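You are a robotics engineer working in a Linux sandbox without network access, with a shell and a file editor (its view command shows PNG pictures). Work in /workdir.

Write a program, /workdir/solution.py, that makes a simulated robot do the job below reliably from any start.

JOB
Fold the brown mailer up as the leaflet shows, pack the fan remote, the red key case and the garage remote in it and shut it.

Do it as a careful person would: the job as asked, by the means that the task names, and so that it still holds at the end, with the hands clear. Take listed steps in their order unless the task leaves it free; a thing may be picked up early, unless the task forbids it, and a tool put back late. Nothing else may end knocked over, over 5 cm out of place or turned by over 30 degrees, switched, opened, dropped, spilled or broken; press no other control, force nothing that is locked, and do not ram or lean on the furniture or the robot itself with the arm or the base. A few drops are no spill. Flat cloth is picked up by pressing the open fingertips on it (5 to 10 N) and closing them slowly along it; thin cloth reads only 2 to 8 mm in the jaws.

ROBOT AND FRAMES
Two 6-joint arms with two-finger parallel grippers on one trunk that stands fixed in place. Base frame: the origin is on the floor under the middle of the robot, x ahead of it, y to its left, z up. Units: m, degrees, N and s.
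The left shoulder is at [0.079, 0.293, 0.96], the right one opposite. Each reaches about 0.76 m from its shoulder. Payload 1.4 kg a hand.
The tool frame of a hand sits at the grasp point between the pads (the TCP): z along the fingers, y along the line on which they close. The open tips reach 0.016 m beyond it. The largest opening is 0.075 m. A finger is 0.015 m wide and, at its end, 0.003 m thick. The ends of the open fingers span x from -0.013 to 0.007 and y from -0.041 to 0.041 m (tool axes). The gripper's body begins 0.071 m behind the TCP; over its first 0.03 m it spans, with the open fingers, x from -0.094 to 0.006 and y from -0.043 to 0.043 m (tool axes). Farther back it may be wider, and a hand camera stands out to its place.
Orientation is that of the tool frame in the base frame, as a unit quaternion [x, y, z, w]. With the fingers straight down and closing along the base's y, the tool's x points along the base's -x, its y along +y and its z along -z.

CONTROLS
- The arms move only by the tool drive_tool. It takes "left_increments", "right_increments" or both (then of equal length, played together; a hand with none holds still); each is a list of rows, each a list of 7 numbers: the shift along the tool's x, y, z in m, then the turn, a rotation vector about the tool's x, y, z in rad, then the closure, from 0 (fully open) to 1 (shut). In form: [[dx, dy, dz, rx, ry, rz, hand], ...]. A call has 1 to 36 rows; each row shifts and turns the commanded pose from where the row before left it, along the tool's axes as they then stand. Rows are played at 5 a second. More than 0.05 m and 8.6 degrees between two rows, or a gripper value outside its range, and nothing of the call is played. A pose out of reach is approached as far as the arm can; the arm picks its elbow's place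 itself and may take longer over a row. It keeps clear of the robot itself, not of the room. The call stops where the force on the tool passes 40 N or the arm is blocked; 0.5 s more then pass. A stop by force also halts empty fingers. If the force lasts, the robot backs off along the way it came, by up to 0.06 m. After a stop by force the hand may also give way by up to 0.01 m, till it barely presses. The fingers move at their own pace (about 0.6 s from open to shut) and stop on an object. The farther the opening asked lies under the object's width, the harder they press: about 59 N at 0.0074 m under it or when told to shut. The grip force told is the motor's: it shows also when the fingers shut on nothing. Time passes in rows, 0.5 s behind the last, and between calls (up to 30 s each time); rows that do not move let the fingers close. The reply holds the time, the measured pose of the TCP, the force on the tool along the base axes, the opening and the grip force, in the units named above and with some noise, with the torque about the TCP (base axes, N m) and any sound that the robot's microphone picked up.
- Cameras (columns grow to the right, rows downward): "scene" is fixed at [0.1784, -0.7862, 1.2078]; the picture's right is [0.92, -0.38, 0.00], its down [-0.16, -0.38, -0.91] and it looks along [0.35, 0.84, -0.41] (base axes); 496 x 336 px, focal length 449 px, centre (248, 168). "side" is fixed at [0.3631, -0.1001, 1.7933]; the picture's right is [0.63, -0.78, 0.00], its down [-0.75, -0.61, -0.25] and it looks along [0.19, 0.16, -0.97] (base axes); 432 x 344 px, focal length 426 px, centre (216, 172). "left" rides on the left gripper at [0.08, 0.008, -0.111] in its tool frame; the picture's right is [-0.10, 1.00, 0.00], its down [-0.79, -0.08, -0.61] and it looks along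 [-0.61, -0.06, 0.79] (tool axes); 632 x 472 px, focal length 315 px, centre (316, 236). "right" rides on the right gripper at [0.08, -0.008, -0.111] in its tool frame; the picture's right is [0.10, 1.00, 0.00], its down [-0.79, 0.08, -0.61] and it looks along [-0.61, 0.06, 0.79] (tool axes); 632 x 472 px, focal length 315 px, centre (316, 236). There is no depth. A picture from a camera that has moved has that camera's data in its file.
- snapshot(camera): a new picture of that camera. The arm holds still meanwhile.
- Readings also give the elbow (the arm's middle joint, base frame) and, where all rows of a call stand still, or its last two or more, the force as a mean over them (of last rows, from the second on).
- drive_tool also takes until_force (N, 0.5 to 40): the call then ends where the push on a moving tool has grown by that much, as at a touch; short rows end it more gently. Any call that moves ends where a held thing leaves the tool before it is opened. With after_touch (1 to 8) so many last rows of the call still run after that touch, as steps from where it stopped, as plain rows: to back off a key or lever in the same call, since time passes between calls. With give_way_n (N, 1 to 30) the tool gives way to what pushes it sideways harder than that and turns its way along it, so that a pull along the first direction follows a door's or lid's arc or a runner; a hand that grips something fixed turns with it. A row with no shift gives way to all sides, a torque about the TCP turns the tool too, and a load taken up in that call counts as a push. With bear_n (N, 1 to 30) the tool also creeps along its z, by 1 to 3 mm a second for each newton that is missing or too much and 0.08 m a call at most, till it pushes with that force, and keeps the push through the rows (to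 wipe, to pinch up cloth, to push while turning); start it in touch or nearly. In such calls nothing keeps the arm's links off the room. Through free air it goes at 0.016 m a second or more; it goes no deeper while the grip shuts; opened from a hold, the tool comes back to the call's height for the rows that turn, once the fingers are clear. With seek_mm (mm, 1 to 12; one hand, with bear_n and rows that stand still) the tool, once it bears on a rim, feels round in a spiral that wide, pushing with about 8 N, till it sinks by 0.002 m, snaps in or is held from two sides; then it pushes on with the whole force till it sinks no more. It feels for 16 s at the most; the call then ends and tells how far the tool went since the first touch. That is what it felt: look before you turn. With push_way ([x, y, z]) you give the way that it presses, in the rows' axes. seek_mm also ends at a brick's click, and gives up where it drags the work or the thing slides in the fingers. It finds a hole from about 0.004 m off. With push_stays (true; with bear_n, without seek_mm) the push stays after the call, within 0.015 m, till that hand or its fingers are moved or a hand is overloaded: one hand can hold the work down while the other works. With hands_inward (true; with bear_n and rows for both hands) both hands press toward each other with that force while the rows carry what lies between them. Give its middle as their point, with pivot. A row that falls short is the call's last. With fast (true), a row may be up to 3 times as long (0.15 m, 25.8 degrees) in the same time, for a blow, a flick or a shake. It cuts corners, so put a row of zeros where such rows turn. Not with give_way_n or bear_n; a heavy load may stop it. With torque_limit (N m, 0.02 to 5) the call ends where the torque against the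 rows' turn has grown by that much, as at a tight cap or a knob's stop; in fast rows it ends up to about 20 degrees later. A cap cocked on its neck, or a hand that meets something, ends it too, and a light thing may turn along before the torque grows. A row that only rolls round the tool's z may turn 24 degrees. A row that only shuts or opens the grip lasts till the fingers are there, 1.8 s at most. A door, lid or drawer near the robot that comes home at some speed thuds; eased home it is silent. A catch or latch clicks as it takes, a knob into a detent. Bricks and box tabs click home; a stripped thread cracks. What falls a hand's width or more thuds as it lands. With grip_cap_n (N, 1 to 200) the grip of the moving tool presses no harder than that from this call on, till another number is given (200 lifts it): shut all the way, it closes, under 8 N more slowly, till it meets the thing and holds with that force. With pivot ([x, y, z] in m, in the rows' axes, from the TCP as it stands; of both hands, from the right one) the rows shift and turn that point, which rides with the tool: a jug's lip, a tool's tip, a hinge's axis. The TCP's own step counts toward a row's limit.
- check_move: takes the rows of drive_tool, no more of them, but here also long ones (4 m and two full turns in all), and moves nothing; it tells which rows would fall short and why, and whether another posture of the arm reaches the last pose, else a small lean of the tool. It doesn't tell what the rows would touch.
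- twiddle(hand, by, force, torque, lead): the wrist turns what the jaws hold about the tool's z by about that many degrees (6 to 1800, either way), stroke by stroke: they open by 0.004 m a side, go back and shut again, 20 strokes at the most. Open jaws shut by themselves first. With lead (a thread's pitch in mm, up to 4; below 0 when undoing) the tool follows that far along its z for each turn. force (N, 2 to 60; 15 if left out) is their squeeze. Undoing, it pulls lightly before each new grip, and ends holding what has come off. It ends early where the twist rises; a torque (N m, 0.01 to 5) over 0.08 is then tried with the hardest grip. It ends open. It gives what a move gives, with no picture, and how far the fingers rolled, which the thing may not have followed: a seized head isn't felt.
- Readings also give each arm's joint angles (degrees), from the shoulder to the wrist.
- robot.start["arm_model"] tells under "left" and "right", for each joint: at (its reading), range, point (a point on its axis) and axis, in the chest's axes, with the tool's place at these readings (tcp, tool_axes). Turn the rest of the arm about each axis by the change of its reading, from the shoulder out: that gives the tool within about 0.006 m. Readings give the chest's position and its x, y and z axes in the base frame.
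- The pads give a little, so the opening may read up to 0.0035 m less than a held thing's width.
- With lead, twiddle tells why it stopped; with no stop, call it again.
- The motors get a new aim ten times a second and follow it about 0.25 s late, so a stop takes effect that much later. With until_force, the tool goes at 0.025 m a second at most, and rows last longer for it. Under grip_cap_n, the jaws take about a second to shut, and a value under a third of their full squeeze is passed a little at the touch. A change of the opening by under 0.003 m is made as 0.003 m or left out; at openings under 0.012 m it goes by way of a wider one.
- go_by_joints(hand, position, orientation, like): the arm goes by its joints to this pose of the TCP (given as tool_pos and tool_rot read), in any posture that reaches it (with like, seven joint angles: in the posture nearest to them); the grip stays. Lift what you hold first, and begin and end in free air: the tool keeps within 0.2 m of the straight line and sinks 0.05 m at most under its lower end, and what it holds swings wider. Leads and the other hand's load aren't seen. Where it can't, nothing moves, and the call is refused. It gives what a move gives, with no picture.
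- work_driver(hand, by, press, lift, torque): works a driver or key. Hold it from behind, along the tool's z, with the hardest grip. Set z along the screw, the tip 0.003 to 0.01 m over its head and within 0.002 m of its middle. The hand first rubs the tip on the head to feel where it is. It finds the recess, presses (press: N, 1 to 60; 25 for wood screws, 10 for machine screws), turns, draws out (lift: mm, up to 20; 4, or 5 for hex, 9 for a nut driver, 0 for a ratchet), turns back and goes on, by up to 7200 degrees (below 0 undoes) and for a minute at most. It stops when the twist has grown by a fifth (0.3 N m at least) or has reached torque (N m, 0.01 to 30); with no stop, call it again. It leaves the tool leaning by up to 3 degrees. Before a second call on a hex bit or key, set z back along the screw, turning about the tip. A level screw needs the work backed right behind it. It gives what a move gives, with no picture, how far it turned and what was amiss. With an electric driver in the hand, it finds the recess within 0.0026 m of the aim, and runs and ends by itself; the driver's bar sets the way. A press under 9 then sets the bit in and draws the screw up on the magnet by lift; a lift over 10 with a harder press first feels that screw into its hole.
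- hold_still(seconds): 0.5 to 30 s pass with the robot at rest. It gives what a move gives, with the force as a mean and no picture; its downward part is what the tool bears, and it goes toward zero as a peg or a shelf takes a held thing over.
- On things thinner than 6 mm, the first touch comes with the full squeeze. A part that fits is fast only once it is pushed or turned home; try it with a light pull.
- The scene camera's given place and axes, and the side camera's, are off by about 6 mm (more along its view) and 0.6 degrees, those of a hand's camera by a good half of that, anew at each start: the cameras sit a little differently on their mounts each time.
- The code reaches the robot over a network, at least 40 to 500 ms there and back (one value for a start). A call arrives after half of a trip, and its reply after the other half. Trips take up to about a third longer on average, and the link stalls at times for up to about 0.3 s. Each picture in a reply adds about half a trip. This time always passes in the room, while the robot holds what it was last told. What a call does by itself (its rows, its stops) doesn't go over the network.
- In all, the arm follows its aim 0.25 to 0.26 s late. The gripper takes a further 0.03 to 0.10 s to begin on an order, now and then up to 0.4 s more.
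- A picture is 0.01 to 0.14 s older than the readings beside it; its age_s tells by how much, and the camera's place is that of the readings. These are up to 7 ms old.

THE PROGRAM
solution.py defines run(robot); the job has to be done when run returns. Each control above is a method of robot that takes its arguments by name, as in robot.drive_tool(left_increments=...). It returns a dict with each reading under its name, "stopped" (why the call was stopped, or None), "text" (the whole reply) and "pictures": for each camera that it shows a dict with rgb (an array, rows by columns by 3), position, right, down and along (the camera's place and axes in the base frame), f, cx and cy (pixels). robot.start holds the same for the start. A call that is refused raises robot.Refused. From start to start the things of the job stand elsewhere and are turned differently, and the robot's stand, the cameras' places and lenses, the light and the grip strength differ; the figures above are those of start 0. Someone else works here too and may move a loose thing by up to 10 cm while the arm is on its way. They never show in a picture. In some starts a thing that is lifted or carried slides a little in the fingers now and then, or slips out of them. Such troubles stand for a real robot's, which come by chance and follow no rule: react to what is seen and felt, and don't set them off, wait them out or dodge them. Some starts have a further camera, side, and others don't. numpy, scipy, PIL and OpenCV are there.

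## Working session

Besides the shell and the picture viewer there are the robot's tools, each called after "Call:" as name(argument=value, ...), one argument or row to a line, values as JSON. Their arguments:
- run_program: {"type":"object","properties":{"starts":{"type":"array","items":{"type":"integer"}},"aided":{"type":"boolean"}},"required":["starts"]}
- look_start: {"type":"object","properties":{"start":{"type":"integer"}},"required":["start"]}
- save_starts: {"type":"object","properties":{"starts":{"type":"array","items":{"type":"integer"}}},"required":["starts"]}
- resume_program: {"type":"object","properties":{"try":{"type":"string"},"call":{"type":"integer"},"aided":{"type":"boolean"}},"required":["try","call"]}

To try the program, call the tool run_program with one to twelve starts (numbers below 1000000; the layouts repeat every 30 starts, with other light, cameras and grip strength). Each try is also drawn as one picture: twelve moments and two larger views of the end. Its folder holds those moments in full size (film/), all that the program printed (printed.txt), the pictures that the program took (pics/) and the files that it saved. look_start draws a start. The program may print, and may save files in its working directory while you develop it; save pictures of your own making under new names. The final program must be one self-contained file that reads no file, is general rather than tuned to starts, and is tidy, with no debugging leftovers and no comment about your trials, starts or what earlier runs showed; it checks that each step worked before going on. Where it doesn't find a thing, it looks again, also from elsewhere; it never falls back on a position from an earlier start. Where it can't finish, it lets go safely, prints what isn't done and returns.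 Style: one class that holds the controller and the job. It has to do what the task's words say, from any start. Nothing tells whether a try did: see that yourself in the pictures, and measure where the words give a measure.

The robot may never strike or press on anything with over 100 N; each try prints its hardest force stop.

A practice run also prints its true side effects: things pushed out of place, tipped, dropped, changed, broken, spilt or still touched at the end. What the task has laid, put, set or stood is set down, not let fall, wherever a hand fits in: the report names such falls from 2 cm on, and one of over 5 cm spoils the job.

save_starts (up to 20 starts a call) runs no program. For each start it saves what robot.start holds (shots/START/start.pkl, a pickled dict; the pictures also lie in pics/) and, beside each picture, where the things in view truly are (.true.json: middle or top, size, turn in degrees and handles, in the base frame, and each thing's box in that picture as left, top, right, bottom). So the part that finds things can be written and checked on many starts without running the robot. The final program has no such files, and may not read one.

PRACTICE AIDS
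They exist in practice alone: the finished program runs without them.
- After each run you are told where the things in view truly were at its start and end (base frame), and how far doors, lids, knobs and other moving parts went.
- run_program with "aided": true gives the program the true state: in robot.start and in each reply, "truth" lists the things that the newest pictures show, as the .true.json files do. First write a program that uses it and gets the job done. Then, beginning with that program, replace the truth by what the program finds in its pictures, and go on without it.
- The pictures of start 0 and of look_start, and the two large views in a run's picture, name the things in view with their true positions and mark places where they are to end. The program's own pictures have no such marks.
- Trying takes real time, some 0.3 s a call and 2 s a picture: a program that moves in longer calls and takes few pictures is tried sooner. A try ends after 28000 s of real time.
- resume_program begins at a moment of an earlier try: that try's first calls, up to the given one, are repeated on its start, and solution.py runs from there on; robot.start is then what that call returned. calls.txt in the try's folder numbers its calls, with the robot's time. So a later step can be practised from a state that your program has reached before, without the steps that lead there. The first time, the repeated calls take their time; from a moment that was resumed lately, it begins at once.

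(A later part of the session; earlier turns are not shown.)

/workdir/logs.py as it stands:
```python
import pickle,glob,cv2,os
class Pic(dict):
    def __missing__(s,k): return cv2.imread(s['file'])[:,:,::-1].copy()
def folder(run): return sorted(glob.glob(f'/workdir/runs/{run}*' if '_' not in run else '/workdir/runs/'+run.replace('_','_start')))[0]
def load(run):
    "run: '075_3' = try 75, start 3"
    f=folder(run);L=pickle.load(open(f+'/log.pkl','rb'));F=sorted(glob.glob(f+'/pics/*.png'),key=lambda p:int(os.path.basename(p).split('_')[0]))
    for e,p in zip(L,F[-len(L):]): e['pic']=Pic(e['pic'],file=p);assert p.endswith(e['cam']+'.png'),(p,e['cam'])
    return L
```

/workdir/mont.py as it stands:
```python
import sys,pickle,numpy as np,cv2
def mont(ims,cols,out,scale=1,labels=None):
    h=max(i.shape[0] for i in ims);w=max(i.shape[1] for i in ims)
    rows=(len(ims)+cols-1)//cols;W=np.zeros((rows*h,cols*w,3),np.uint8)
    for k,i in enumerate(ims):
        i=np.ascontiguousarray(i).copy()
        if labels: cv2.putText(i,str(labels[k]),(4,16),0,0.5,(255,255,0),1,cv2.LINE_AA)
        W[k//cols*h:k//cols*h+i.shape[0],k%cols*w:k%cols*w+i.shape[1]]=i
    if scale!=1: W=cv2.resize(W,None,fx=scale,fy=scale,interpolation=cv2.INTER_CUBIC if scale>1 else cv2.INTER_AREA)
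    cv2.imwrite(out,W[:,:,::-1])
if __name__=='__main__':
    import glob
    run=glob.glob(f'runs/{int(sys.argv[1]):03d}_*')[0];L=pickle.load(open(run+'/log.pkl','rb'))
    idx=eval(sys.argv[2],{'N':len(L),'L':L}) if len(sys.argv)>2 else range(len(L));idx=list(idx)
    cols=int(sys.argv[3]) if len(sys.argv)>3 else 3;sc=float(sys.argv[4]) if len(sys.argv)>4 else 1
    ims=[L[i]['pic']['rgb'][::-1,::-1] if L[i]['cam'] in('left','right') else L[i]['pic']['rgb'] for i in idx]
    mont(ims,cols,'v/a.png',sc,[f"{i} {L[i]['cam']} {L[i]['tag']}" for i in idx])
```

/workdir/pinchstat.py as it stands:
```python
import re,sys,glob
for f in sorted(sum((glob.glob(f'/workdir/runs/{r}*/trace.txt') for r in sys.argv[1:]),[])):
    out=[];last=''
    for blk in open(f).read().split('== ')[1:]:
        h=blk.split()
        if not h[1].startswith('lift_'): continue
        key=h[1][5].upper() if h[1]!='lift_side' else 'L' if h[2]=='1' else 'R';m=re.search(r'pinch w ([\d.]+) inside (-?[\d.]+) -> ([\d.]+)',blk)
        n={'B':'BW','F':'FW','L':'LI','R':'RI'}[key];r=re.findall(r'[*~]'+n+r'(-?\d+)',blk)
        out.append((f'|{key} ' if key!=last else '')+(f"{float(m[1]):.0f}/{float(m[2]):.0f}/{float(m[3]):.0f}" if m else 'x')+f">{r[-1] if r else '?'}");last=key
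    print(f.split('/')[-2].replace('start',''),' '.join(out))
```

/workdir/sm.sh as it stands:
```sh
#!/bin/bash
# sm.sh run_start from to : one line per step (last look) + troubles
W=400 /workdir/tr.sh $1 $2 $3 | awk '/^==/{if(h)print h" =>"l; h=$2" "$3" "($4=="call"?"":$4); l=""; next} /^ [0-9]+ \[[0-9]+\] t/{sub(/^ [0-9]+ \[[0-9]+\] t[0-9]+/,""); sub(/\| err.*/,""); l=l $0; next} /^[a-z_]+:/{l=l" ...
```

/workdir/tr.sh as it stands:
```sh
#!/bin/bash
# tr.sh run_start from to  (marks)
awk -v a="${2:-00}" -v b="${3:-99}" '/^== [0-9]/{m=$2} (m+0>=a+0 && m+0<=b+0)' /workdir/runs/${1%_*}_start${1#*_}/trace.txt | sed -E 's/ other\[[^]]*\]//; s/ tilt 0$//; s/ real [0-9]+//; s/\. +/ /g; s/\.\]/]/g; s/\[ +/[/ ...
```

```bash
cd /workdir && for s in 0 5 13; do echo "#### $s"; W=150 ./sm.sh 095_$s | grep -v -E "raise_|drag|put_aside"; done; python pinchstat.py 095 | tail -50
```

```text
#### 0
03 lift_back  => q305 [406 -15] 0 ~BW14 
04 lift_back  => q285 [403 -13] -0 ~BW23 
06 lift_front  => q363 [407 -12] 1 ~FW12 
07 lift_front  => q391 [408 -13] 1 ~FW30 
09 fold_ears 1 => q502 [408 -14] 1 *LFE92 *LBE88 
10 fold_ears -1 => q530 [408 -13] 1 LFE92 LBE88 *RFE96 *RBE93 
11 lift_side -1 => q525 [408 -14] 1 LFE91 LBE88 RFE96 RBE91 *RI16 
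12 lift_side 1 => q516 [408 -13] 1 LFE91 LBE87 *LI16(-4) RFE96 RBE91 RI16 
15 roll_side -1 => q283 [407 -13] 1 *FW91 *BW80 LFE93 LBE90 LO52 LI21 RI22  ! the front and back walls do not stand uprigh q498 [406 -13] 1 LFE92 LBE8
16 roll_side -1 => q253 [405 -14] 0 *FW86 *BW92 LFE92 LBE90 LO50 LI21 RI22(-5)  ! the front and back walls do not stand uprigh q502 [406 -14] 0 LFE92 
17 roll_side -1 => q283 [405 -15] -0 *FW89 *BW87 LFE92 LBE90 LO50 LI21 RT1(+9) RI22(-8)  CLICK q447 [405 -11] 1 LFE92 LBE88(-5) LO44 LI21 *RFE90 *RBE9
18 roll_side 1 => CLICK q317 [404 -12] 1 *LFE90 *LBE90 *LO90 *LT89 *LI90 RT82(+8) RI97(-7) ~FW90 ~BW90 
19 pack red => q316 [404 -15] 1 RT82(+8) RI97(-7) 
20 pack fan => q298 [395 -10] 1 RT82(+8) RI97(-7) 
21 pack garage => q301 [395 -10] 1 RT82(+8) RI97(-7) 
22 bend_flap  => q282 [387 -7] 3 *TF1(+12) RT82(+8) RI97(-7) 
23 shift  => q312 [406 -14] 0 TF1(+17) RT82(+8) RI97(-7) 
24 bend_flap  => q302 [405 -12] 0 *TF47 RT82(+8) RI97(-7) 
25 crease_flap  => q310 [403 -9] -1 *TF86 RT82(+8) RI97(-7) 
26 crease_wing -1 => q310 [401 -3] -0 TF86 RT82(+8) RI98(-8) *RW82(+17) 
27 crease_wing 1 => q306 [396 -6] 1 TF80 *LW86 RT80(+10) RI100(-10) RW82(+16) 
28 seat_walls  => q310 [396 -6] 1 TF80 LW86 RW82(+14) 
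29 shut_lid  => q227 [397 -6] -1 *LID69(+20) *TF104(-14) LW89(-5) RW89(+7) 
#### 5
03 lift_back  => q449 [400 -19] -1 ~BW14 
04 lift_back  => q466 [398 -18] -2 ~BW24 
06 lift_front  => q427 [400 -16] -0 ~FW13 
07 lift_front  => q440 [398 -16] -0 ~FW29 
09 fold_ears 1 => q557 [398 -17] -0 *LFE90 *LBE88 
10 fold_ears -1 => q618 [398 -16] -0 LFE90 LBE88 *RFE100 *RBE94 
11 lift_side -1 => q620 [399 -18] -1 LFE90 LBE88 RFE100 RBE93 *RI16(-4) 
12 lift_side 1 => q620 [399 -17] -1 LFE90 LBE88 *LI17 RFE99 RBE93 RI16(-4) 
15 roll_side -1 => q258 [399 -18] 1 *FW60 *BW91 LFE90 LBE88(+4) LO53 LI21 RI22(+4)  ! the front and back walls do not stand uprigh q546 [399 -18] 0 LF
16 roll_side -1 => q262 [400 -19] 1 *FW60 *BW89 LFE90 LBE89 LO49 LI21 RI22  ! the front and back walls do not stand uprigh q560 [401 -19] 1 LFE90 LBE8
17 roll_side -1 => q284 [402 -20] 2 *FW60 *BW89 LFE90 LBE89 LO47 LI21 RI22  ! the front and back walls do not stand uprigh q562 [401 -19] 2 LFE90 LBE8
18 roll_side -1 => ! a pose was out of reach q551 [413 -21] 4 LFE89 LBE88 LO42 LI21 *RFE99 *RBE94 *RO52 *RT1(-7) *RI22(+7) ~FW62 ~BW58 
#### 13
06 lift_back  => q419 [381 -10] -2 ~BW3 
07 lift_back  => q395 [382 -10] -1 ~BW16 
08 lift_back  => q393 [382 -10] -1 ~BW26 
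10 lift_front  => q403 [392 -8] 1 ~FW14 
11 lift_front  => q427 [393 -8] 1 ~FW29 
14 fold_ears 1 => q567 [394 -9] 1 *LFE91 *LBE90 
15 fold_ears -1 => q598 [394 -8] 1 LFE90 LBE90 *RFE96 *RBE97 
16 lift_side -1 => q601 [394 -9] 1 LFE90 LBE89 RFE95 RBE97 *RI16(-4) 
17 lift_side 1 => q596 [393 -6] 1 LFE90 LBE89 *LI16(-5) RFE95 RBE97 RI16(-4) 
20 roll_side -1 => q281 [394 -7] 1 *FW65 *BW92 LFE89 LBE88 LO51 LI22 RI22(+3)  ! the front and back walls do not stand uprigh q529 [393 -6] 2 LFE85 LB
21 shift  => q534 [409 -14] -0 LFE85 LBE88 LO49 LI22 RFE96 RBE97 RO54 RI22 
22 roll_side -1 => q268 [409 -13] 0 *FW89 *BW82 LFE85 LBE89 LO43 LI22 RI22  ! the front and back walls do not stand uprigh q537 [409 -10] 0 LFE82 LBE8
23 roll_side -1 => q298 [409 -10] 0 *FW88 *BW90 LFE83 LBE89(+3) LO39(-4) LI22(+4) RT1(+10) RI22(-7)  CLICK q443 [411 -6] 2 LFE84 LBE88 LO39 LI22 *RFE9
24 roll_side 1 => CLICK q349 [411 -9] 2 *FW89 *LFE90(-8) *LBE90 *LO90 *LT80(-15) *LI99(-47) RT81(+9) RI98(-8) ~BW90 
25 pack red => ! the red key case is not where it was q358 [411 -10] 2 LT80(+10) LI99(-9) RT81(+9) RI98(-8) 
26 pack red => q346 [410 -12] 2 LT80(+10) LI99(-9) RT81(+9) RI98(-8) 
27 pack fan => q340 [410 -8] 1 LT80(+10) LI99(-9) RT81(+9) RI98(-8) 
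28 pack garage => q338 [410 -8] 1 LT80(+10) LI99(-9) RT81(+9) RI98(-8) 
29 bend_flap  => q342 [409 -5] 1 *TF50 LT78(+12) LI101(-11) RT81(+9) RI98(-8) 
30 crease_flap  => q370 [405 -1] 0 *TF82 LT76(+14) LI103(-13) RT81(+9) RI98(-8) 
31 crease_wing -1 => q362 [397 4] -3 TF72(+4) LT74(+16) LI105(-15) RT81(+9) RI99(-9) *RW16 
32 crease_flap  => q375 [395 6] -4 *TF90 LT73(+17) LI106(-16) RT81(+9) RI99(-9) RW16 
33 crease_wing -1 => q371 [388 11] -7 TF76(+9) LT74(+16) LI105(-15) RT81(+9) RI99(-9) *RW28(+53) 
34 shift  => q344 [409 -11] 1 TF76 LT74(+16) LI105(-15) RT80(+10) RI99(-9) RW28(+51) 
35 crease_flap  => q355 [406 -4] 0 *TF90 LT72(+18) LI107(-17) RT80(+10) RI99(-9) RW28(+49) 
36 crease_wing -1 => q398 [405 -2] -0 TF90 LT74(+16) LI106(-16) RT80(+10) RI99(-9) *RW21 
37 crease_wing -1 => q400 [403 2] -1 TF90 LT75(+15) LI104(-14) RT80(+10) RI99(-9) *RW87 
095_0 |B 58/-0/55>14 55/3/55>23 |F 61/-1/60>12 57/-4/57>30 |R 59/-3/56>16 |L 57/-6/56>16
095_12 |B 55/-2/42>-1 54/-6/42>-1 57/1/55>12 55/4/55>23 |F x>1 59/-8/59>11 59/-7/58>28 |R 56/-6/41>0 55/-8/54>16 |L x>5 58/-6/58>20
095_13 |B 58/-1/42>3 58/-3/55>16 55/0/55>26 |F 61/-1/59>14 58/-4/56>29 |R 57/-6/55>16 |L 56/-5/50>16
095_22 |B 58/-1/55>11 55/3/55>21 |F 61/-2/60>12 58/-8/57>28 |R 58/-4/55>16 |L 58/-4/56>16
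095_3 |B 59/1/55>12 55/1/55>23 |F 61/-2/59>12 59/-10/57>28 |R 58/-3/56>18 |L 59/-3/56>16
095_5 |B 58/-0/55>14 55/2/55>24 |F 61/-2/59>13 59/-8/57>29 |R 55/-6/55>16 |L 55/-5/55>17
```

```bash
cd /workdir && W=210 ./tr.sh 095_5 15 18; W=210 ./tr.sh 095_3 14 16 | head -30; cat zoom.py
```

```text
== 15 roll_side -1 call 341
 WARN 342 STOOD -4 right
 WARN 347 STOOD -3 right
 354 [155] grips 2.2 2.5: d[2 -0] -1
 WARN 358 HANDS 11 ('w2', 'plate')
 362 [156] t579 q258 [399 -18] 1 *FW60 *BW91 LFE90 LBE88(+4) LO53 LI21 RI22(+4) | err [-0.4 -0.3] 0.9
roll_side: the front and back walls do not stand upright
 370 [159] t591 q546 [399 -18] 0 LFE90 LBE88 LO49 LI21 *RFE99 *RBE94 *RO52 *RT1 *RI22 ~FW62 ~BW59 | err [-1 0.3] 0.7
== 16 roll_side -1 call 370
 382 [167] grips 2.2 2.5: d[2 -0] -1
 WARN 386 HANDS 10 ('w2', 'plate')
 390 [168] t620 q262 [400 -19] 1 *FW60 *BW89 LFE90 LBE89 LO49 LI21 RI22 | err [-1.7 0.3] 0.5
roll_side: the front and back walls do not stand upright
 398 [171] t632 q560 [401 -19] 1 LFE90 LBE88 LO47 LI21 *RFE99 *RBE94 *RO52 *RT1 *RI22 ~FW62 ~BW59 | err [-1.3 0.4] 0.7
== 17 roll_side -1 call 398
 408 [179] grips 2.3 2.8: d[1 -0] -1
 WARN 412 HANDS 10 ('w2', 'plate')
 416 [180] t660 q284 [402 -20] 2 *FW60 *BW89 LFE90 LBE89 LO47 LI21 RI22 | err [-1.2 0.3] 0.3
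roll_side: the front and back walls do not stand upright
 424 [183] t673 q562 [401 -19] 2 LFE90 LBE88 LO46 LI21 *RFE99 *RBE94 *RO52 *RT1 *RI22 ~FW61 ~BW59 | err [-1.7 0.8] 0.4
== 18 roll_side -1 call 424
 436 [191] grips 2.4 2.8: d[2 -1] -0
 WARN 440 HANDS 9 ('w2', 'plate')
 ! 440 right hand out of reach, approached as far as the arm can: row 4 (row 4: the arm would meet the other arm; short by 0.004 m and 1.0 degrees)
roll_side: a pose was out of reach
 448 [192] t706 q551 [413 -21] 4 LFE89 LBE88 LO42 LI21 *RFE99 *RBE94 *RO52 *RT1(-7) *RI22(+7) ~FW62 ~BW58 | err [-1.6 0.6] 0.5
== end call 448
== 14 roll_side -1 call 317
 WARN 318 STOOD -3 right
 WARN 323 STOOD -2 right
 325 [145] grips 2.2 2.6: d[0 1] -0
 333 [146] t596 q299 [411 -20] 1 *FW59 *BW91 LFE88 LBE87 LO50 LI21 RI22 | err [-0.2 0.3] 0.0
roll_side: the front and back walls do not stand upright
 341 [149] t609 q528 [411 -19] 1 *FW59 LFE88 LBE86 LO47 LI21 *RFE96 *RBE92 *RO53 *RT1 *RI22 ~BW60 | err [-0.5 -0.4] 0.2
== 15 roll_side -1 call 341
 354 [157] grips 2.2 2.2: d[1 2] -0
 WARN 358 HANDS 12 ('w2', 'plate')
 ! 358 right hand out of reach, approached as far as the arm can: row 4 (row 4: the arm would meet the other arm; short by 0.004 m and 1.0 degrees)
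roll_side: a pose was out of reach
 STOP 360 stopped in row 2 (left hand): the force on the tool passed its limit at 40 N (the readings are from after the stop); the commanded
 366 [158] t647 q541 [413 -17] 1 LFE86 LBE86 LO43 LI21 *RFE96 *RBE92 *RO53 *RT1(-4) *RI22(+5) ~FW58 ~BW59 | err [0.4 0.1] -0.1
== 16 roll_side -1 call 366
 380 [166] grips 2.2 2.6: RT1 d[1 2] 0
 388 [167] t685 q298 [413 -16] 1 *FW88 *BW82 LFE87 LBE89 LO43 LI21 RI22(+5) | err [0.5 -1.1] 0.4
 394 [170] squeezed r tip[31 -86 19] e[-1 7 -4] r[4 1 -1] F[-2 -5 7] w9.6 g40: RFE90 RO90 RT58 RI122 d[2 2] 1
 398 [171] press 16 r tip[28 -85 14] e[-4 4 -3] r[1 1 0] F[1 0 15] w9.2 g5: RFE90 RO90 RT61 RI119 d[2 2] 1
 400 [172] press 23 r tip[24 -85 11] e[-8 4 -6] r[1 1 1] F[-0 0 22] w9.2 g5: RFE90 RO90 RT61 RI118 d[2 2] 1
 402 [173] press 30 r tip[20 -85 6] e[-12 4 -12] r[0 2 1] F[1 -0 25] w9.2 g5: RFE90 RO90 RT62 RI117 d[2 2] 1
 404 [174] press 35 r tip[19 -83 4] e[-13 6 -14] r[0 2 1] F[0 -0 28] w9.2 g5: RFE90 RO90 RT64 RI116 d[2 2] 1
 406 [175] press 30 r tip[21 -84 5] e[-11 5 -12] r[1 2 1] F[-0 1 25] w14.1 g1: RFE90 RO90 RT64 RI110 d[2 2] 1
 408 [176] press 30 r tip[21 -86 5] e[-11 3 -12] r[0 2 1] F[-0 -1 24] w8.5 g41: RFE90 RO90 RT67 RI113 d[2 2] 1
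 410 [177] press 30 r tip[21 -83 5] e[-11 6 -13] r[1 2 1] F[-1 0 26] w13.7 g0: RFE90 RO90 RT70 RI105 d[2 2] 1
 412 [178] press 35 r tip[19 -84 3] e[-13 5 -14] r[1 2 1] F[2 1 29] w9.2 g2: RFE90 RO90 RT71 RI109 d[2 2] 1
 415 [179] squeezed r tip[28 -85 16] e[-4 8 -6] r[4 1 -1] F[-5 -6 7] w9.6 g42: BW87 RFE90 RO90 RT69 RI111 d[3 2] 2
 419 [180] press 16 r tip[26 -84 13] e[-6 5 -5] r[1 1 1] F[-0 -1 16] w11.1 g0: BW89 RFE90 RO90 RT70 RI109 d[3 2] 2
 421 [181] press 23 r tip[23 -84 11] e[-8 5 -7] r[1 1 1] F[-1 -1 22] w11.1 g1: BW89 RFE90 RO90 RT70 RI109 d[3 2] 2
 423 [182] press 30 r tip[18 -84 5] e[-13 5 -13] r[1 2 1] F[0 1 26] w11.1 g1: BW89 RFE90 RO90 RT70 RI108 d[3 2] 2
"zoom.py 075_3 '[idx]' cols half_mm '[dx,dy,dz]' ; half 0 = whole pictures"
import sys,cv2,numpy as np
from mont import mont
from logs import load
L=load(sys.argv[1]);idx=list(eval(sys.argv[2],{'N':len(L)}));cols=int(sys.argv[3]);half=float(sys.argv[4])/1000 if len(sys.argv)>4 else 0.15
off=np.array(eval(sys.argv[5]))/1000 if len(sys.argv)>5 else np.array([0,0,0.05]);ims=[]
for i in idx:
    p=L[i]['pic'];c=[t['centre'] for e in L[:i+1] for t in e['truth'] or [] if t['name']=='brown mailer']
    if half==0: im=cv2.resize(p['rgb'],(440,330),interpolation=cv2.INTER_AREA)
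    else:
        X=np.array([*c[-1][:2],0.74])+off-np.array(p['position']);d=X@p['along'];u=np.array([X@p['right'],X@p['down']])/d*p['f']+[p['cx'],p['cy']];r=half/d*p['f']
        k=400/(2*r);im=cv2.warpAffine(p['rgb'],np.array([[k,0,200-k*u[0]],[0,k,165-k*u[1]]]),(400,330),flags=cv2.INTER_CUBIC)
    if L[i]['cam'] in('left','right'): im=im[::-1,::-1]
    ims.append((255*(im/255.)**0.7).astype(np.uint8))
mont(ims,cols,'v/a.png',1,[f"{i} {L[i]['cam']}" for i in idx])
```

```bash
cd /workdir && cat see.py
```

```text
from core import *

# A picture with its camera's pose; `tint` holds log red/green and blue/green over the table's, and log brightness.
View = namedtuple('View', 'pose f centre tint joints')
# Flat panels of one thickness: a millimetre map of which lies where, and points along their rims.
Shape = namedtuple('Shape', 'thickness labels panel points normals')
# The rim points that a camera sees: where, the picture's direction across them, and whether a panel lies beyond.
Contour = namedtuple('Contour', 'panel points across backed')


def label_at(labels, points):
    cells = np.clip(points[..., :2] + 300.5, 0, 599).astype(int)
    return labels[cells[..., 0], cells[..., 1]]


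def shape(outlines, thickness, spacing):
    labels, rim = np.full((600, 600), -1, np.int8), []
    for index, outline in enumerate(outlines):
        corners = np.array(outline, float)
        cv2.fillPoly(labels, [np.rint(corners[:, ::-1] + 300).astype(np.int32)], index)
        sense = np.sign(cv2.contourArea(corners.astype(np.float32), True))
        for a, b in zip(corners, np.roll(corners, -1, 0)):
            length = np.linalg.norm(b - a)
            count = int(length / spacing + 0.4)
            rim += [(index, *(a + (b - a) * (i + 0.5) / count), thickness / 2, *(sense * (b - a)[::-1] * (1, -1) / length), 0)
                    for i in range(count)]
    rim = np.array(rim)
    rim = rim[label_at(labels, rim[:, 1:4] + 1.5 * rim[:, 4:]) <= rim[:, 0]]
    return Shape(thickness, labels, rim[:, 0].astype(int), rim[:, 1:4], rim[:, 4:])


def slab(length, width, corner=6.0):
    x, y = length / 2, width / 2
    quarter = [(x, y - corner), (x - corner, y)]
    half = quarter + [(-a, b) for a, b in quarter[::-1]]
    return shape([half + [(a, -b) for a, b in half[::-1]]], 17.0, 5.0)


BLANK = shape([panel[3] for panel in PANELS.values()], CARD, 8.0)
SAGGING = ('front', 'back', ('outer', LEFT), ('outer', RIGHT))
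THINGS = {'red key case': (82, 42), 'fan remote': (88, 40), 'garage remote': (72, 40)}
CELL = 5
GRID = np.dstack([*np.meshgrid(np.arange(100, 900, CELL), np.arange(-600, 600, CELL), indexing='ij'),
                  np.full((160, 240), TABLE)])
FLOOR = np.dstack([*np.meshgrid(np.arange(-38, 44), np.arange(-72, 73), indexing='ij'), np.full((82, 145), 18)])
SHAPES = {'mailer': BLANK, **{name: slab(*size) for name, size in THINGS.items()}}


def ramp(values, low, high):
    return np.clip((values - low) / (high - low), 0, 1)


def colours(view, name):
    """For each pixel: how much it looks like this thing, how much like what the thing lies on, and its brightness."""
    red, blue, light = np.moveaxis(view.tint, 2, 0)
    warmth, purple = ramp(2.53 * red - 1.62 * blue, 0.2, 0.8), 0.54 * red + 0.84 * blue
    foreign, dark = ramp(purple, 0.04, 0.12), ramp(light, -0.7, -1.2)
    if name == 'mailer':
        own, ground = warmth * ramp(red, 0.8, 0.6) * ramp(purple, 0.2, 0.1), (1 - warmth) * (1 - foreign) * (1 - dark)
    elif name == 'red key case':
        own, ground = ramp(purple, 0.08, 0.22) * ramp(red, 0.2, 0.35), ramp(purple, 0.16, 0.06) * (1 - dark)
    else:
        if name == 'fan remote':
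            foreign = ramp(purple + 0.15 * np.maximum(light, 0), 0.04, 0.11)
            own = foreign * ramp(light, -0.6, -0.2)
        else:
            own = np.maximum(dark, foreign * ramp(light, 0.1, -0.2))
        own, ground = own * ramp(red, 0.4, 0.25), (1 - foreign) * (1 - dark)
    return np.dstack([own, ground, light]).astype(np.float32)


def project(view, points):
    return view.centre + view.f * points[..., :2] / np.maximum(points[..., 2:], 1)


def pixels(image, places):
    return cv2.remap(image, places.astype(np.float32), None, cv2.INTER_LINEAR)


def contents(view, box):
    """The square millimetres of the mailer's floor on which something lies."""
    red, blue, light = np.moveaxis(pixels(view.tint, project(view, apply(inverse(view.pose) @ box, FLOOR))), 2, 0)
    card = (2.53 * red - 1.62 * blue > 0.8) & (red < 0.75) & (light > -2.1)
    return cv2.blur(card.astype(np.float32), (9, 9)) < 0.45


def placed(poses, panel, points):
    return np.einsum('nij,nj->ni', poses[panel, :3, :3], points) + poses[panel, :3, 3]


def nearest_panel(body, poses, rays):
    """Which panel each of a camera's rays meets first, or -1."""
    eyes = -np.einsum('pji,pj->pi', poses[:, :3, :3], poses[:, :3, 3])
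    ways = rays @ poses[:, :3, :3]
    depth = (body.thickness / 2 - eyes[:, 2:]) / (ways[..., 2] + 1e-9)
    hit = (label_at(body.labels, eyes[:, None] + depth[..., None] * ways) == np.arange(len(poses))[:, None]) & (depth > 0)
    return np.where(hit.any(0), np.where(hit, depth, np.inf).argmin(0), -1)


def contour(body, poses):
    """The rim of a body whose panels have these poses in a camera's frame."""
    points, axes = placed(poses, body.panel, body.points), poses[body.panel, :3, :3]
    outward = np.einsum('nij,nj->ni', axes, body.normals)
    across = np.cross(points, np.cross(axes[:, :, 2], outward))
    across *= np.sign(np.sum(across * outward, 1))[:, None] / (np.linalg.norm(across, axis=1)[:, None] + 1e-9)
    inside, outside = np.split(nearest_panel(body, poses, np.r_[points - 2 * across, points + 2 * across]), 2)
    seen = (inside == body.panel) & (outside != body.panel) & (points[:, 2] > 60)
    bent = np.sum(axes[:, :, 2] * poses[outside, :3, 2], 1) < 0.97
    lift = np.sum((points - poses[outside, :3, 3]) * poses[outside, :3, 2], 1) - body.thickness / 2
    seen &= (outside < 0) | bent | (np.abs(lift) > 6)
    rim = body.points + np.outer(np.sign(np.sum(across * axes[:, :, 2], 1)), (0, 0, body.thickness / 2))
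    across = across[seen, :2]
    return Contour(body.panel[seen], rim[seen], across / np.linalg.norm(across, axis=1)[:, None], outside[seen] >= 0)


def evidence(image, rim, places, reach):
    """How much the picture looks like the rim at these places, judged `reach` pixels to either side of them."""
    step = reach[:, None] * rim.across
    (own, ground, light), (beyond, ground_beyond, light_beyond) = (
        np.moveaxis(pixels(image, places + sign * step), 2, 0) for sign in (-1, 1))
    shade = beyond * np.tanh(np.abs(light - light_beyond) / 0.25)
    edge = np.where(rim.backed, 0.9 * shade - 0.2 * beyond - 0.5 * ground_beyond,
                    0.5 + 0.5 * ground_beyond + 0.6 * shade - beyond)
    return own * edge - ground


def score(body, views, images, poses, reach, shifts=np.zeros((1, 3))):
    """The evidence for a body with these panel poses, for each of the shifts; `reach` in millimetres."""
    total = np.zeros(len(shifts))
    for view, image in zip(views, images):
        local = inverse(view.pose) @ poses
        rim = contour(body, local)
        if len(rim.panel):
            points = placed(local, rim.panel, rim.points)
            places = project(view, points + (shifts @ view.pose[:3, :3])[:, None])
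            total += evidence(image, rim, places, np.maximum(1.3, reach * view.f / points[:, 2])).sum(1)
    return total


def on_map(cells, points):
    index = np.clip(np.rint((points - GRID[0, 0])[..., :2] / CELL).astype(int), 0, np.array(cells.shape) - 1)
    return cells[index[..., 0], index[..., 1]]


def search(body, views, images, poses, centre, radius, turns, step, allowed=None):
    """The best of the body's places on a grid, as a move in the table's plane; `turns` are about `centre`."""
    line = step * np.arange(-(radius // step), radius // step + 1)
    shifts = np.array([(x, y, 0) for x in line for y in line])
    if allowed is not None:
        shifts = shifts[on_map(allowed, centre + shifts) | ~shifts.any(1)]
    moves = [frame(position=centre) @ frame(rz(angle)) @ frame(position=-centre) for angle in turns]
    scores = np.array([score(body, views, images, move @ poses, 0.8 * step, shifts) for move in moves])
    best = np.unravel_index(scores.argmax(), scores.shape)
    return frame(position=shifts[best[1]]) @ moves[best[0]], scores[best]


def fit(body, views, images, model, spread, reaches, start=None):
    """Draw a body's rims onto the pictures' edges.

    `model` gives, for deviations of the given spread, the panels' poses in each camera's frame.
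    Returns the deviations, their covariance, and how much of the rim was found less what speaks against it.
    """
    x = np.zeros(len(spread)) if start is None else start
    for reach in reaches:
        poses, nudged = model(x), [model(x + 0.01 * unit) for unit in np.eye(len(x))]
        normal, gradient, found = np.diag(1 / np.square(spread)), -x / np.square(spread), 0.0
        for index, (view, image) in enumerate(zip(views, images)):
            rim = contour(body, poses[index])
            if not len(rim.panel):
                continue
            points = placed(poses[index], rim.panel, rim.points)
            places, scale = project(view, points), view.f / points[:, 2]
            offsets = np.linspace(-1, 1, 21)[:, None] * np.maximum(3, reach * scale)
            strength = evidence(image, rim, places + offsets[..., None] * rim.across, np.maximum(1.3, 0.2 * reach * scale))
            weights = np.maximum(strength - 0.15, 0) ** 2 * np.hanning(23)[1:-1, None]
            miss = (weights * offsets).sum(0) / (weights.sum(0) + 1e-9) / scale
            trust = np.sqrt(weights.max(0)) / (1 + (3 * miss / reach) ** 2) / 4
            slopes = np.array([np.sum((project(view, placed(other[index], rim.panel, rim.points)) - places) * rim.across, 1)
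                               for other in nudged]) / (0.01 * scale)
            normal, gradient = normal + (slopes * trust) @ slopes.T, gradient + (slopes * trust) @ miss
            found += max(0, strength[8:13].max(0).sum())
        x = x + np.linalg.solve(normal, gradient)
    return x, np.linalg.inv(normal), found


def nudge(x):
    """A move by three lengths and a rotation vector in degrees."""
    return frame(spin(np.radians(x[3:6])), x[:3])


def slide(x):
    """A move in the table's plane: x, y and a turn."""
    return frame(rz(x[2]), (x[0], x[1], 0))


def heading_of(pose):
    return np.degrees(np.arctan2(pose[1, 0], pose[0, 0]))


def camera_pose(picture):
    axes = np.c_[picture['right'], picture['down'], picture['along']]
    return frame(Rotation.from_matrix(axes).as_matrix(), 1000 * np.array(picture['position']))


def panel_poses(box, angles):
    return box @ np.array(list(folded(angles).values()))


def offset_between(a, b):
    """How far b lies from a on the table, and by what angle it is turned."""
    return np.linalg.norm(b[:2, 3] - a[:2, 3]), heading_of(inverse(a) @ b)


class Eyes(Core):
    def __init__(self, robot):
        super().__init__(robot)
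        cameras = robot.start['pictures']
        self.fixed = [camera for camera in cameras if camera not in HAND.values()]
        self.holder = {side: inverse(self.read_pose(side)) @ camera_pose(cameras[HAND[side]]) for side in SIDES}
        self.lens = {camera: np.eye(4) for camera in cameras}
        self.casts = {}
        self.things = {}
        self.locked = set()

    # ---- seeing ---------------------------------------------------------------------------------

    def balance(self, camera, rgb):
        """A picture's tint, balanced on the table and the card as this camera has shown them so far."""
        logs = np.log(cv2.GaussianBlur(rgb.astype(np.float32), (0, 0), 0.7) + 8)
        tint = np.dstack([logs[..., 0] - logs[..., 1], logs[..., 2] - logs[..., 1], logs.mean(2)])
        lit = tint[tint[..., 2] > np.log(80)][::3]
        counts = cv2.GaussianBlur(np.histogram2d(*lit[:, :2].T, bins=120, range=[(-0.6, 0.6)] * 2)[0], (0, 0), 2)
        self.casts[camera] = self.casts.get(camera, 0) + np.sqrt(counts[:-28, 18:] * counts[28:, :-18])
        cast = np.array(np.unravel_index(self.casts[camera].argmax(), self.casts[camera].shape)) / 100 - (0.595, 0.415)
        table = lit[np.linalg.norm(lit[:, :2] - cast, axis=1) < 0.05, 2]
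        return (tint - (*cast, np.median(table) if len(table) > 200 else np.log(170))).astype(np.float32)

    def view(self, camera, picture=None):
        picture = picture or self.robot.snapshot(camera=camera)['pictures'][camera]
        pose, joints = camera_pose(picture), None
        for side in SIDES:
            if camera == HAND[side]:
                joints = self.solve(side, pose @ inverse(self.holder[side]), self.read_joints(side))[0]
                pose = self.true_pose(side, joints) @ self.holder[side]
        return View(pose @ self.lens[camera], picture['f'], np.array([picture['cx'], picture['cy']]) - 0.5,
                    self.balance(camera, picture['rgb']), joints)

    def views_of(self, point):
        """New pictures from the fixed cameras and from each hand that looks toward the point."""
        seen = {side: apply(inverse(self.true_pose(side) @ self.holder[side]), point) for side in SIDES}
        hands = [HAND[side] for side, (x, y, z) in seen.items() if 120 < z < 600 and abs(x) < z and abs(y) < 0.75 * z]
        return [self.view(camera) for camera in self.fixed + hands]

    def find(self, name, views, pose, radius):
        """Where a flat-lying thing is within `radius` of `pose`, and how much of its rim shows there."""
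        body, images = SHAPES[name], [colours(view, name) for view in views]
        if name == 'mailer':
            panels, rounds = panel_poses(np.eye(4), {}), [(radius, range(0, 360, 10), 20), (21, range(-6, 7, 2), 7)]
        else:
            panels, rounds = np.eye(4)[None], [(radius, range(0, 180, 20), 9, self.open_table), (12, range(-15, 16, 5), 4)]
        for grid in rounds:
            pose = search(body, views, images, pose @ panels, pose[:3, 3], *grid)[0] @ pose
        x, _, found = fit(body, views, images, lambda x: [inverse(view.pose) @ pose @ slide(x) @ panels for view in views],
                          [20, 20, 10], (12, 8, 6))
        return pose @ slide(x), found

    def follow(self, views, images, box, expected):
        """How well a mailer near this pose and these crease angles can explain the pictures; its pose; its angles."""
        prior = {**self.angles, **expected}
        spread = {name: 25.0 if expected.get(name, 90) != 90 else 6.0 if name in SAGGING else 3.0
                  for name in prior if name not in self.locked}
        angles = dict(prior)
        for reach, step, width in ((5, 6, 3.0), (3, 3, 1.5)):
            box = search(BLANK, views, images, panel_poses(box, angles), box[:3, 3], 3 * reach, (-step / 2, 0, step / 2), reach)[0] @ box
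            for name, sigma in spread.items():
                count = width * sigma // step
                angles[name] = max(np.clip(angles[name] + step * np.arange(-count, count + 1), -3, 135), key=lambda angle: score(
                    BLANK, views, images, panel_poses(box, {**angles, name: angle}), reach) - ((angle - prior[name]) / sigma) ** 2)

        def state(x):
            return box @ slide(x), {**prior, **{name: prior[name] + change for name, change in zip(spread, x[3:])}}

        def model(x):
            poses = panel_poses(*state(x))
            return [inverse(view.pose) @ poses for view in views]

        x = fit(BLANK, views, images, model, [10, 10, 4, *spread.values()], (8, 6, 5),
                np.r_[0, 0, 0, [angles[name] - prior[name] for name in spread]])[0]
        return score(BLANK, views, images, panel_poses(*state(x)), 3)[0], *state(x)

    def look(self, *guesses):
        """Bring the mailer's pose and angles up to date; each guess names creases that may have changed much."""
        views, guesses = self.views_of(self.box[:3, 3] + 40 * UP), guesses or [{}]
        images = [colours(view, 'mailer') for view in views]
        best = max((self.follow(views, images, self.box, guess) for guess in guesses), key=lambda result: result[0])
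        for guess in guesses:
            moved = search(BLANK, views, images, panel_poses(self.box, {**self.angles, **guess}), self.box[:3, 3],
                           120, range(-36, 37, 6), 12)[0] @ self.box
            distance, angle = offset_between(best[1], moved)
            if distance > 15 or abs(angle) > 7:
                other = self.follow(views, images, moved, guess)
                best = other if other[0] > best[0] + 0.2 * abs(best[0]) + 10 else best
        distance, angle = offset_between(self.box, best[1])
        if distance > 8 or abs(angle) > 3:
            best = max((self.follow(views, images, best[1], guess) for guess in guesses), key=lambda result: result[0])
        _, self.box, self.angles = best
        return best[0]

    def confirm(self):
        """Make sure that the mailer is still where the hands are heading."""
        box, angles = self.box, self.angles
        self.look()
        distance, angle = offset_between(box, self.box)
        self.angles = angles
        if distance > 7 or abs(angle) > 3:
            raise RuntimeError('the mailer was moved')
        self.box = box
```

```bash
cd /workdir && python zoom.py 095_5 "[155,156,157,158,168,170]" 3 120 && cp v/a.png v/b.png && python zoom.py 095_3 "[146,147,148,167,168,169]" 3 120
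```

```text
(no output)
```

View /workdir/v/b.png

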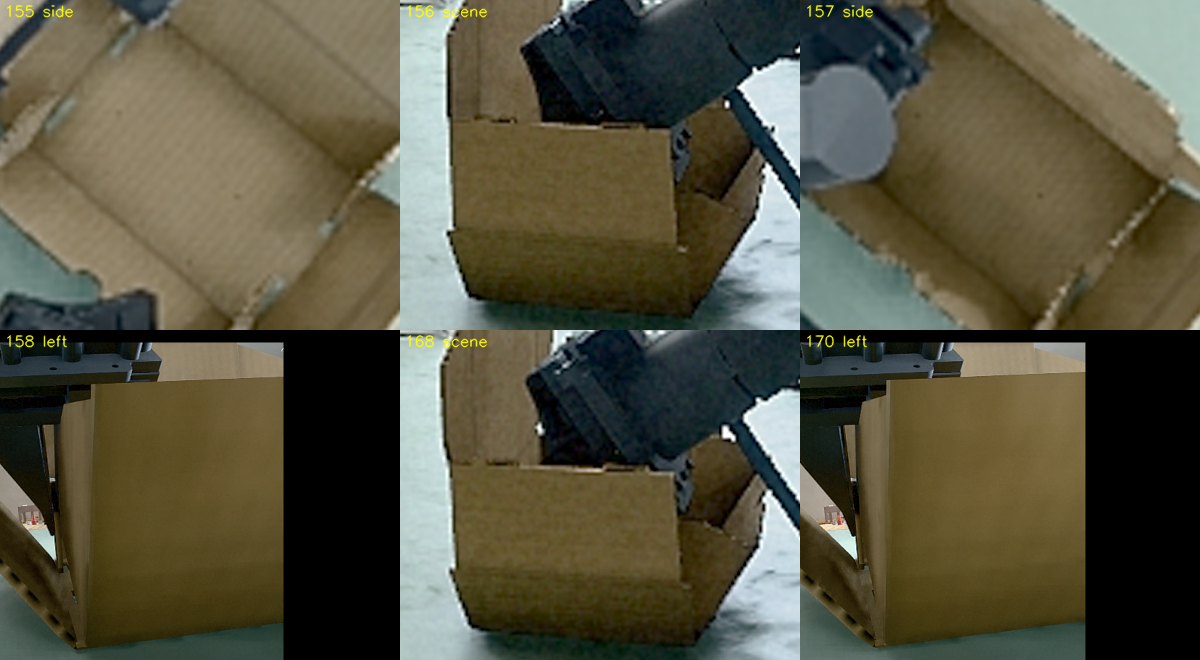

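View /workdir/v/a.png

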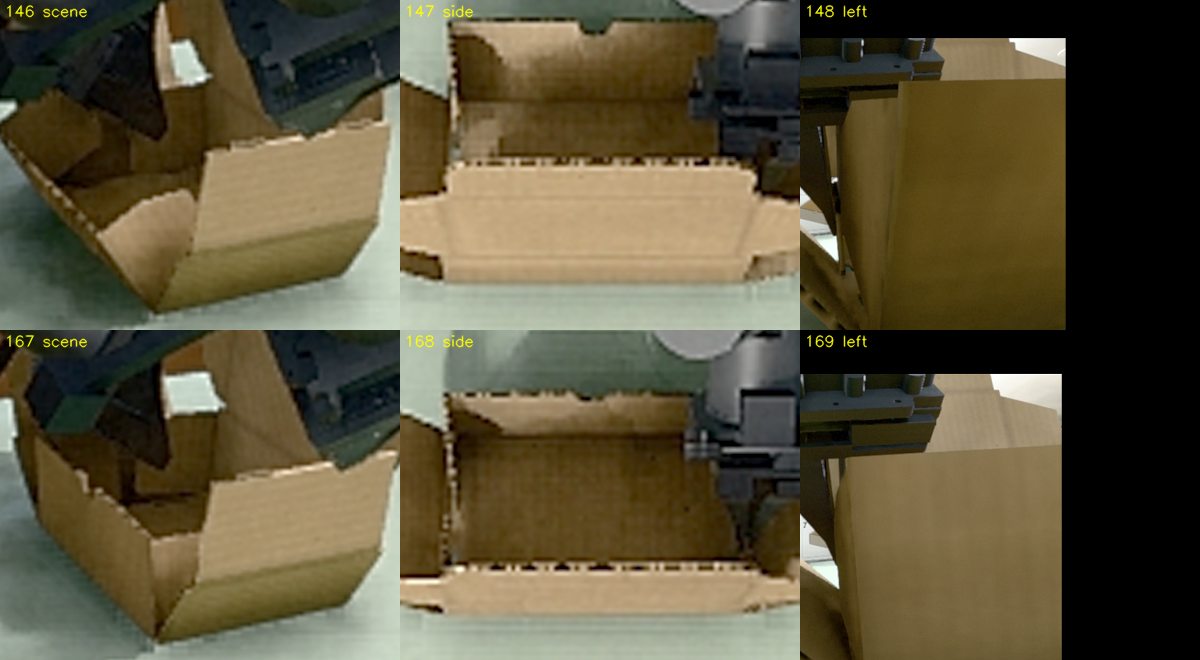

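```bash
cd /workdir && W=150 ./tr.sh 095_3 22 24; W=150 ./tr.sh 095_13 31 31;  W=150 ./tr.sh 095_13 37 37; W=150 ./tr.sh 095_0 22 22; W=150 ./tr.sh 095_0 26 29
```

```text
== 22 bend_flap call 578
 594 [243] bent 2.2: LID-8 TF83 RT83 d[-1 1] 0
 602 [244] t1030 q311 [413 -14] -0 *TF48(+40) RT83(+7) RI97(-7) | err [1.2 -0.6] -0.2
== 23 crease_wing -1 call 602
 616 [252] r tip[63 -121 119] e[-2 -3 -5] r[-1 1 -0] F[5 -1 -0] w52.2 g0: LI94 RT82 RI97 RW14 d[-3 4] -1
 618 [253] r tip[51 -114 117] e[1 -5 -7] r[-2 0 -0] F[8 -4 -2] w59.9 g0: LI94 RT82 RI97 RW37 d[-4 4] -2
 620 [254] r tip[47 -97 117] e[-0 -4 -7] r[-1 0 -0] F[-2 -2 1] w59.9 g0: LID4 LI94 RT82 RI97 RW62 d[-4 4] -2
 622 [255] r tip[54 -85 120] e[9 -10 -5] r[-2 -2 -2] F[6 -5 -3] w40.3 g0: LID6 LI94 RT82 RI97 RW64 d[-4 4] -2
 624 [256] r tip[67 -74 123] e[20 -14 -2] r[-2 -4 -2] F[-3 -5 1] w31.1 g0: LID4 LI94 RT82 RI97 RW33 d[-2 7] 0
 626 [257] r tip[70 -70 120] e[19 -18 -5] r[-3 -3 -3] F[-5 -5 0] w20.4 g0: LID2 LI94 RT82 RI97 RW33 d[-0 9] 1
 628 [258] wing 20.4: LID2 LI94 RT82 RI97 RW33 d[-0 9] 1
 636 [259] t1078 q317 [408 -8] -2 TF47(+40) RT82(+8) RI97(-7) *RW33 | err [0.3 0.8] -0.2
== 24 crease_wing -1 call 636
 650 [267] r tip[39 -107 120] e[-12 3 -4] r[-0 3 1] F[3 -0 -0] w60.3 g0: LT85 LI95 RT82 RI97 d[-0 4] 0
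 652 [268] r tip[38 -94 122] e[-9 3 -3] r[0 2 1] F[0 -1 0] w60.3 g0: LT85 LI95 RT82 RI97 d[-0 4] 0
 654 [269] r tip[42 -81 123] e[-4 2 -2] r[-0 0 1] F[-1 -1 2] w50.3 g0: LT85 LI95 RT82 RI97 d[-0 4] 0
 656 [270] r tip[44 -68 124] e[-0 1 -0] r[0 -1 1] F[0 -1 -0] w35.5 g0: LT85 LI95 RT82 RI97 d[-0 4] 0
 658 [271] r tip[52 -59 127] e[4 -1 2] r[-0 -1 -0] F[-3 -2 1] w28.9 g0: LID-1 TF47 LT85 LI95 RT82 RI97 RW25 d[-0 4] 0
 660 [272] r tip[57 -54 126] e[6 -2 2] r[-0 -2 -0] F[-3 -1 -0] w20.4 g0: LID-2 TF47 LT85 LI95 RT82 RI97 RW19 d[-0 4] 0
 662 [273] wing 20.4: LID-2 TF47 LT85 LI95 RT82 RI97 RW19 d[-0 4] 0
 670 [274] t1126 q303 [408 -4] -3 TF47(+38) LT84(+6) LI95(-5) RT82(+8) RI97(-7) *RW24 | err [0.2 0.2] -0.6
== 31 crease_wing -1 call 734
 748 [315] r tip[63 -119 117] e[-2 -1 -8] r[-1 1 0] F[8 -1 -1] w52.5 g0: LT76 LI105 RT81 RI99 RW12 d[-5 4] -2
 750 [316] r tip[54 -113 117] e[4 -4 -7] r[-1 -1 -0] F[9 -4 -2] w60.2 g0: LT76 LI105 RT81 RI99 RW25 d[-7 4] -3
 752 [317] r tip[55 -99 119] e[8 -6 -6] r[-2 -2 -1] F[-3 -1 2] w60.2 g0: LT76 LI105 RT81 RI99 RW36 d[-7 5] -3
 754 [318] r tip[59 -82 121] e[14 -7 -4] r[-1 -4 -1] F[1 -2 0] w40.3 g0: LID8 LT76 LI105 RT81 RI99 RW19 d[-6 6] -2
 756 [319] r tip[62 -63 125] e[14 -4 1] r[-1 -4 -1] F[-4 -2 1] w31.0 g0: LID6 LT76 LI105 RT81 RW18 d[-5 7] -2
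 758 [320] r tip[65 -54 128] e[13 -2 3] r[-0 -4 -1] F[-2 -2 2] w21.8 g0: LID5 LT76 LI105 RT81 RW18 d[-5 7] -2
 760 [321] wing 21.8: LID5 LT76 LI105 RT81 RW18 d[-5 7] -2
 768 [322] t1482 q362 [397 4] -3 TF72(+4) LT74(+16) LI105(-15) RT81(+9) RI99(-9) *RW16 | err [-0.2 1 ] -0.8
== 37 crease_wing -1 call 902
 916 [386] r tip[49 -113 117] e[-7 0 -7] r[-0 2 0] F[6 -2 -0] w59.8 g0: LT77 LI104 RT80 RI99 RW48 d[-3 2] -1
 918 [387] r tip[44 -102 120] e[-2 -1 -5] r[-0 0 -0] F[8 -4 -1] w59.8 g0: LT77 LI104 RT80 RI99 RW62 d[-3 2] -1
 920 [388] r tip[49 -90 121] e[2 -4 -3] r[-1 -1 -1] F[2 -4 1] w56.6 g0: LID3 LT77 LI104 RT80 RI99 RW76 d[-3 2] -1
 922 [389] r tip[45 -75 119] e[1 -4 -6] r[-1 -0 -1] F[2 -2 -3] w35.8 g0: LT77 LI104 RT80 RI99 RW104 d[-3 2] -1
 924 [390] r tip[53 -60 124] e[5 -1 -1] r[-0 -1 -0] F[1 -1 1] w30.1 g1: LT77 LI104 RT80 RI99 RW133 d[-2 3] -0
 926 [391] r tip[55 -56 124] e[4 -4 -1] r[-0 -1 -1] F[-5 -3 1] w20.5 g0: LT77 LI104 RT80 RI99 RW148 d[-2 3] -0
 928 [392] wing 20.5: LT77 LI104 RT80 RI99 RW148 d[-2 3] -0
 936 [393] t1776 q400 [403 2] -1 TF90 LT75(+15) LI104(-14) RT80(+10) RI99(-9) *RW87 | err [-0.5 1.2] -0.6
== end call 936
== 22 bend_flap call 555
 571 [234] bent 0.0: LID6 RI97 d[-7 6] -1 tilt 6
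 579 [235] t919 q282 [387 -7] 3 *TF1(+12) RT82(+8) RI97(-7) | err [-0.2 -1.6] 0.3
== 26 crease_wing -1 call 647
 661 [269] r tip[61 -122 111] e[-4 -4 -13] r[-2 2 1] F[5 -1 -1] w53.2 g0: LI94 RT82 RI98 RW14 d[-6 2] -2
 663 [270] r tip[49 -115 111] e[-1 -7 -13] r[-3 1 0] F[5 -3 -0] w59.8 g0: LI94 RT82 RI98 RW35 d[-7 2] -3
 665 [271] r tip[44 -95 114] e[-3 -3 -11] r[-1 1 0] F[-1 -2 1] w60.2 g0: LI94 RT82 RI98 RW66 d[-7 2] -3
 667 [272] r tip[49 -82 115] e[4 -7 -9] r[-2 0 -1] F[2 -4 -2] w40.6 g0: LID3 LI94 RT82 RI98 RW85 d[-5 3] -2
 669 [273] r tip[48 -64 117] e[1 -4 -8] r[-2 1 -0] F[-5 -3 2] w29.0 g0: LI94 RT82 RI98 RW121 d[-3 6] -1
 671 [274] r tip[54 -58 117] e[3 -6 -7] r[-2 1 -1] F[-7 -3 2] w20.3 g1: LI94 RT82 RI98 RW139 d[-2 6] 0
 673 [275] wing 20.3: LI94 RT82 RI98 RW139 d[-2 6] 0
 681 [276] t1068 q310 [401 -3] -0 TF86 RT82(+8) RI98(-8) *RW82(+17) | err [-0.4 -0.5] 0.1
== 27 crease_wing 1 call 681
 695 [284] l tip[60 120 112] e[-7 1 -12] r[2 2 -1] F[9 3 -2] w50.8 g0: LT85 LW12 RT81 RI99 RW82 d[-7 -1] 3
 697 [285] l tip[46 111 112] e[-5 1 -13] r[2 2 -1] F[7 4 -3] w59.5 g0: LT85 LW40 RT81 RI99 RW82 d[-8 -1] 3
 699 [286] l tip[39 90 119] e[-8 -3 -5] r[1 2 -1] F[-2 3 2] w59.5 g0: LID4 LT85 LW78 RT81 RI100 RW82 d[-7 -1] 3
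 701 [287] l tip[37 76 115] e[-8 0 -10] r[1 3 -1] F[1 4 -1] w47.9 g0: LT85 LW104 RT81 RI100 RW82 d[-7 -1] 3
 703 [288] l tip[42 62 118] e[-5 2 -7] r[1 2 -1] F[-5 2 1] w30.1 g0: LT85 LW127 RT81 RI100 RW82 d[-6 -2] 2
 705 [289] l tip[50 56 118] e[-1 4 -6] r[2 1 -0] F[-3 2 1] w21.3 g1: LT85 LW145 RT81 RI100 RW82 d[-5 -2] 1
 707 [290] wing 21.3: LT85 LW145 RT81 RI100 RW82 d[-5 -2] 1
 715 [291] t1110 q306 [396 -6] 1 TF80 *LW86 RT80(+10) RI100(-10) RW82(+16) | err [-0.2 -1.2] -0.2
== 28 seat_walls call 715
 727 [299] t1126 q310 [396 -6] 1 TF80 LW86 RW82(+14) | err [-0.6 -1.2] -0.1
== 29 shut_lid call 727
 734 lid 12 push 0.6 w 26.2
 735 lid 24 push 1.6 w 26.2
 736 lid 36 push 3.2 w 26.2
 737 lid 48 push 1.9 w 28.3
 739 [306] lid 58 push 1.8 w 28.3: LID61 TF102 LW88 RW88 d[4 1] -1
 741 [307] lid 66 push 1.8 w 29.0: LID68 TF104 LW88 RT86 RW89 d[7 3] -1
 743 [308] lid 72 push 1.6 w 32.2: LID74 TF102 LW89 RT86 RW89 d[7 3] -1
 745 [309] lid 72 push 1.2 w 32.2: LID74 TF102 LW89 RT86 RW89 d[7 3] -1
 749 [310] pressed: LID83 TF96 LW89 RT86 RW89 d[2 1] -2
 755 [311] t1166 q227 [397 -6] -1 *LID69(+20) *TF104(-14) LW89(-5) RW89(+7) | err [-0.5 -1.2] -0.1
== end call 755
```

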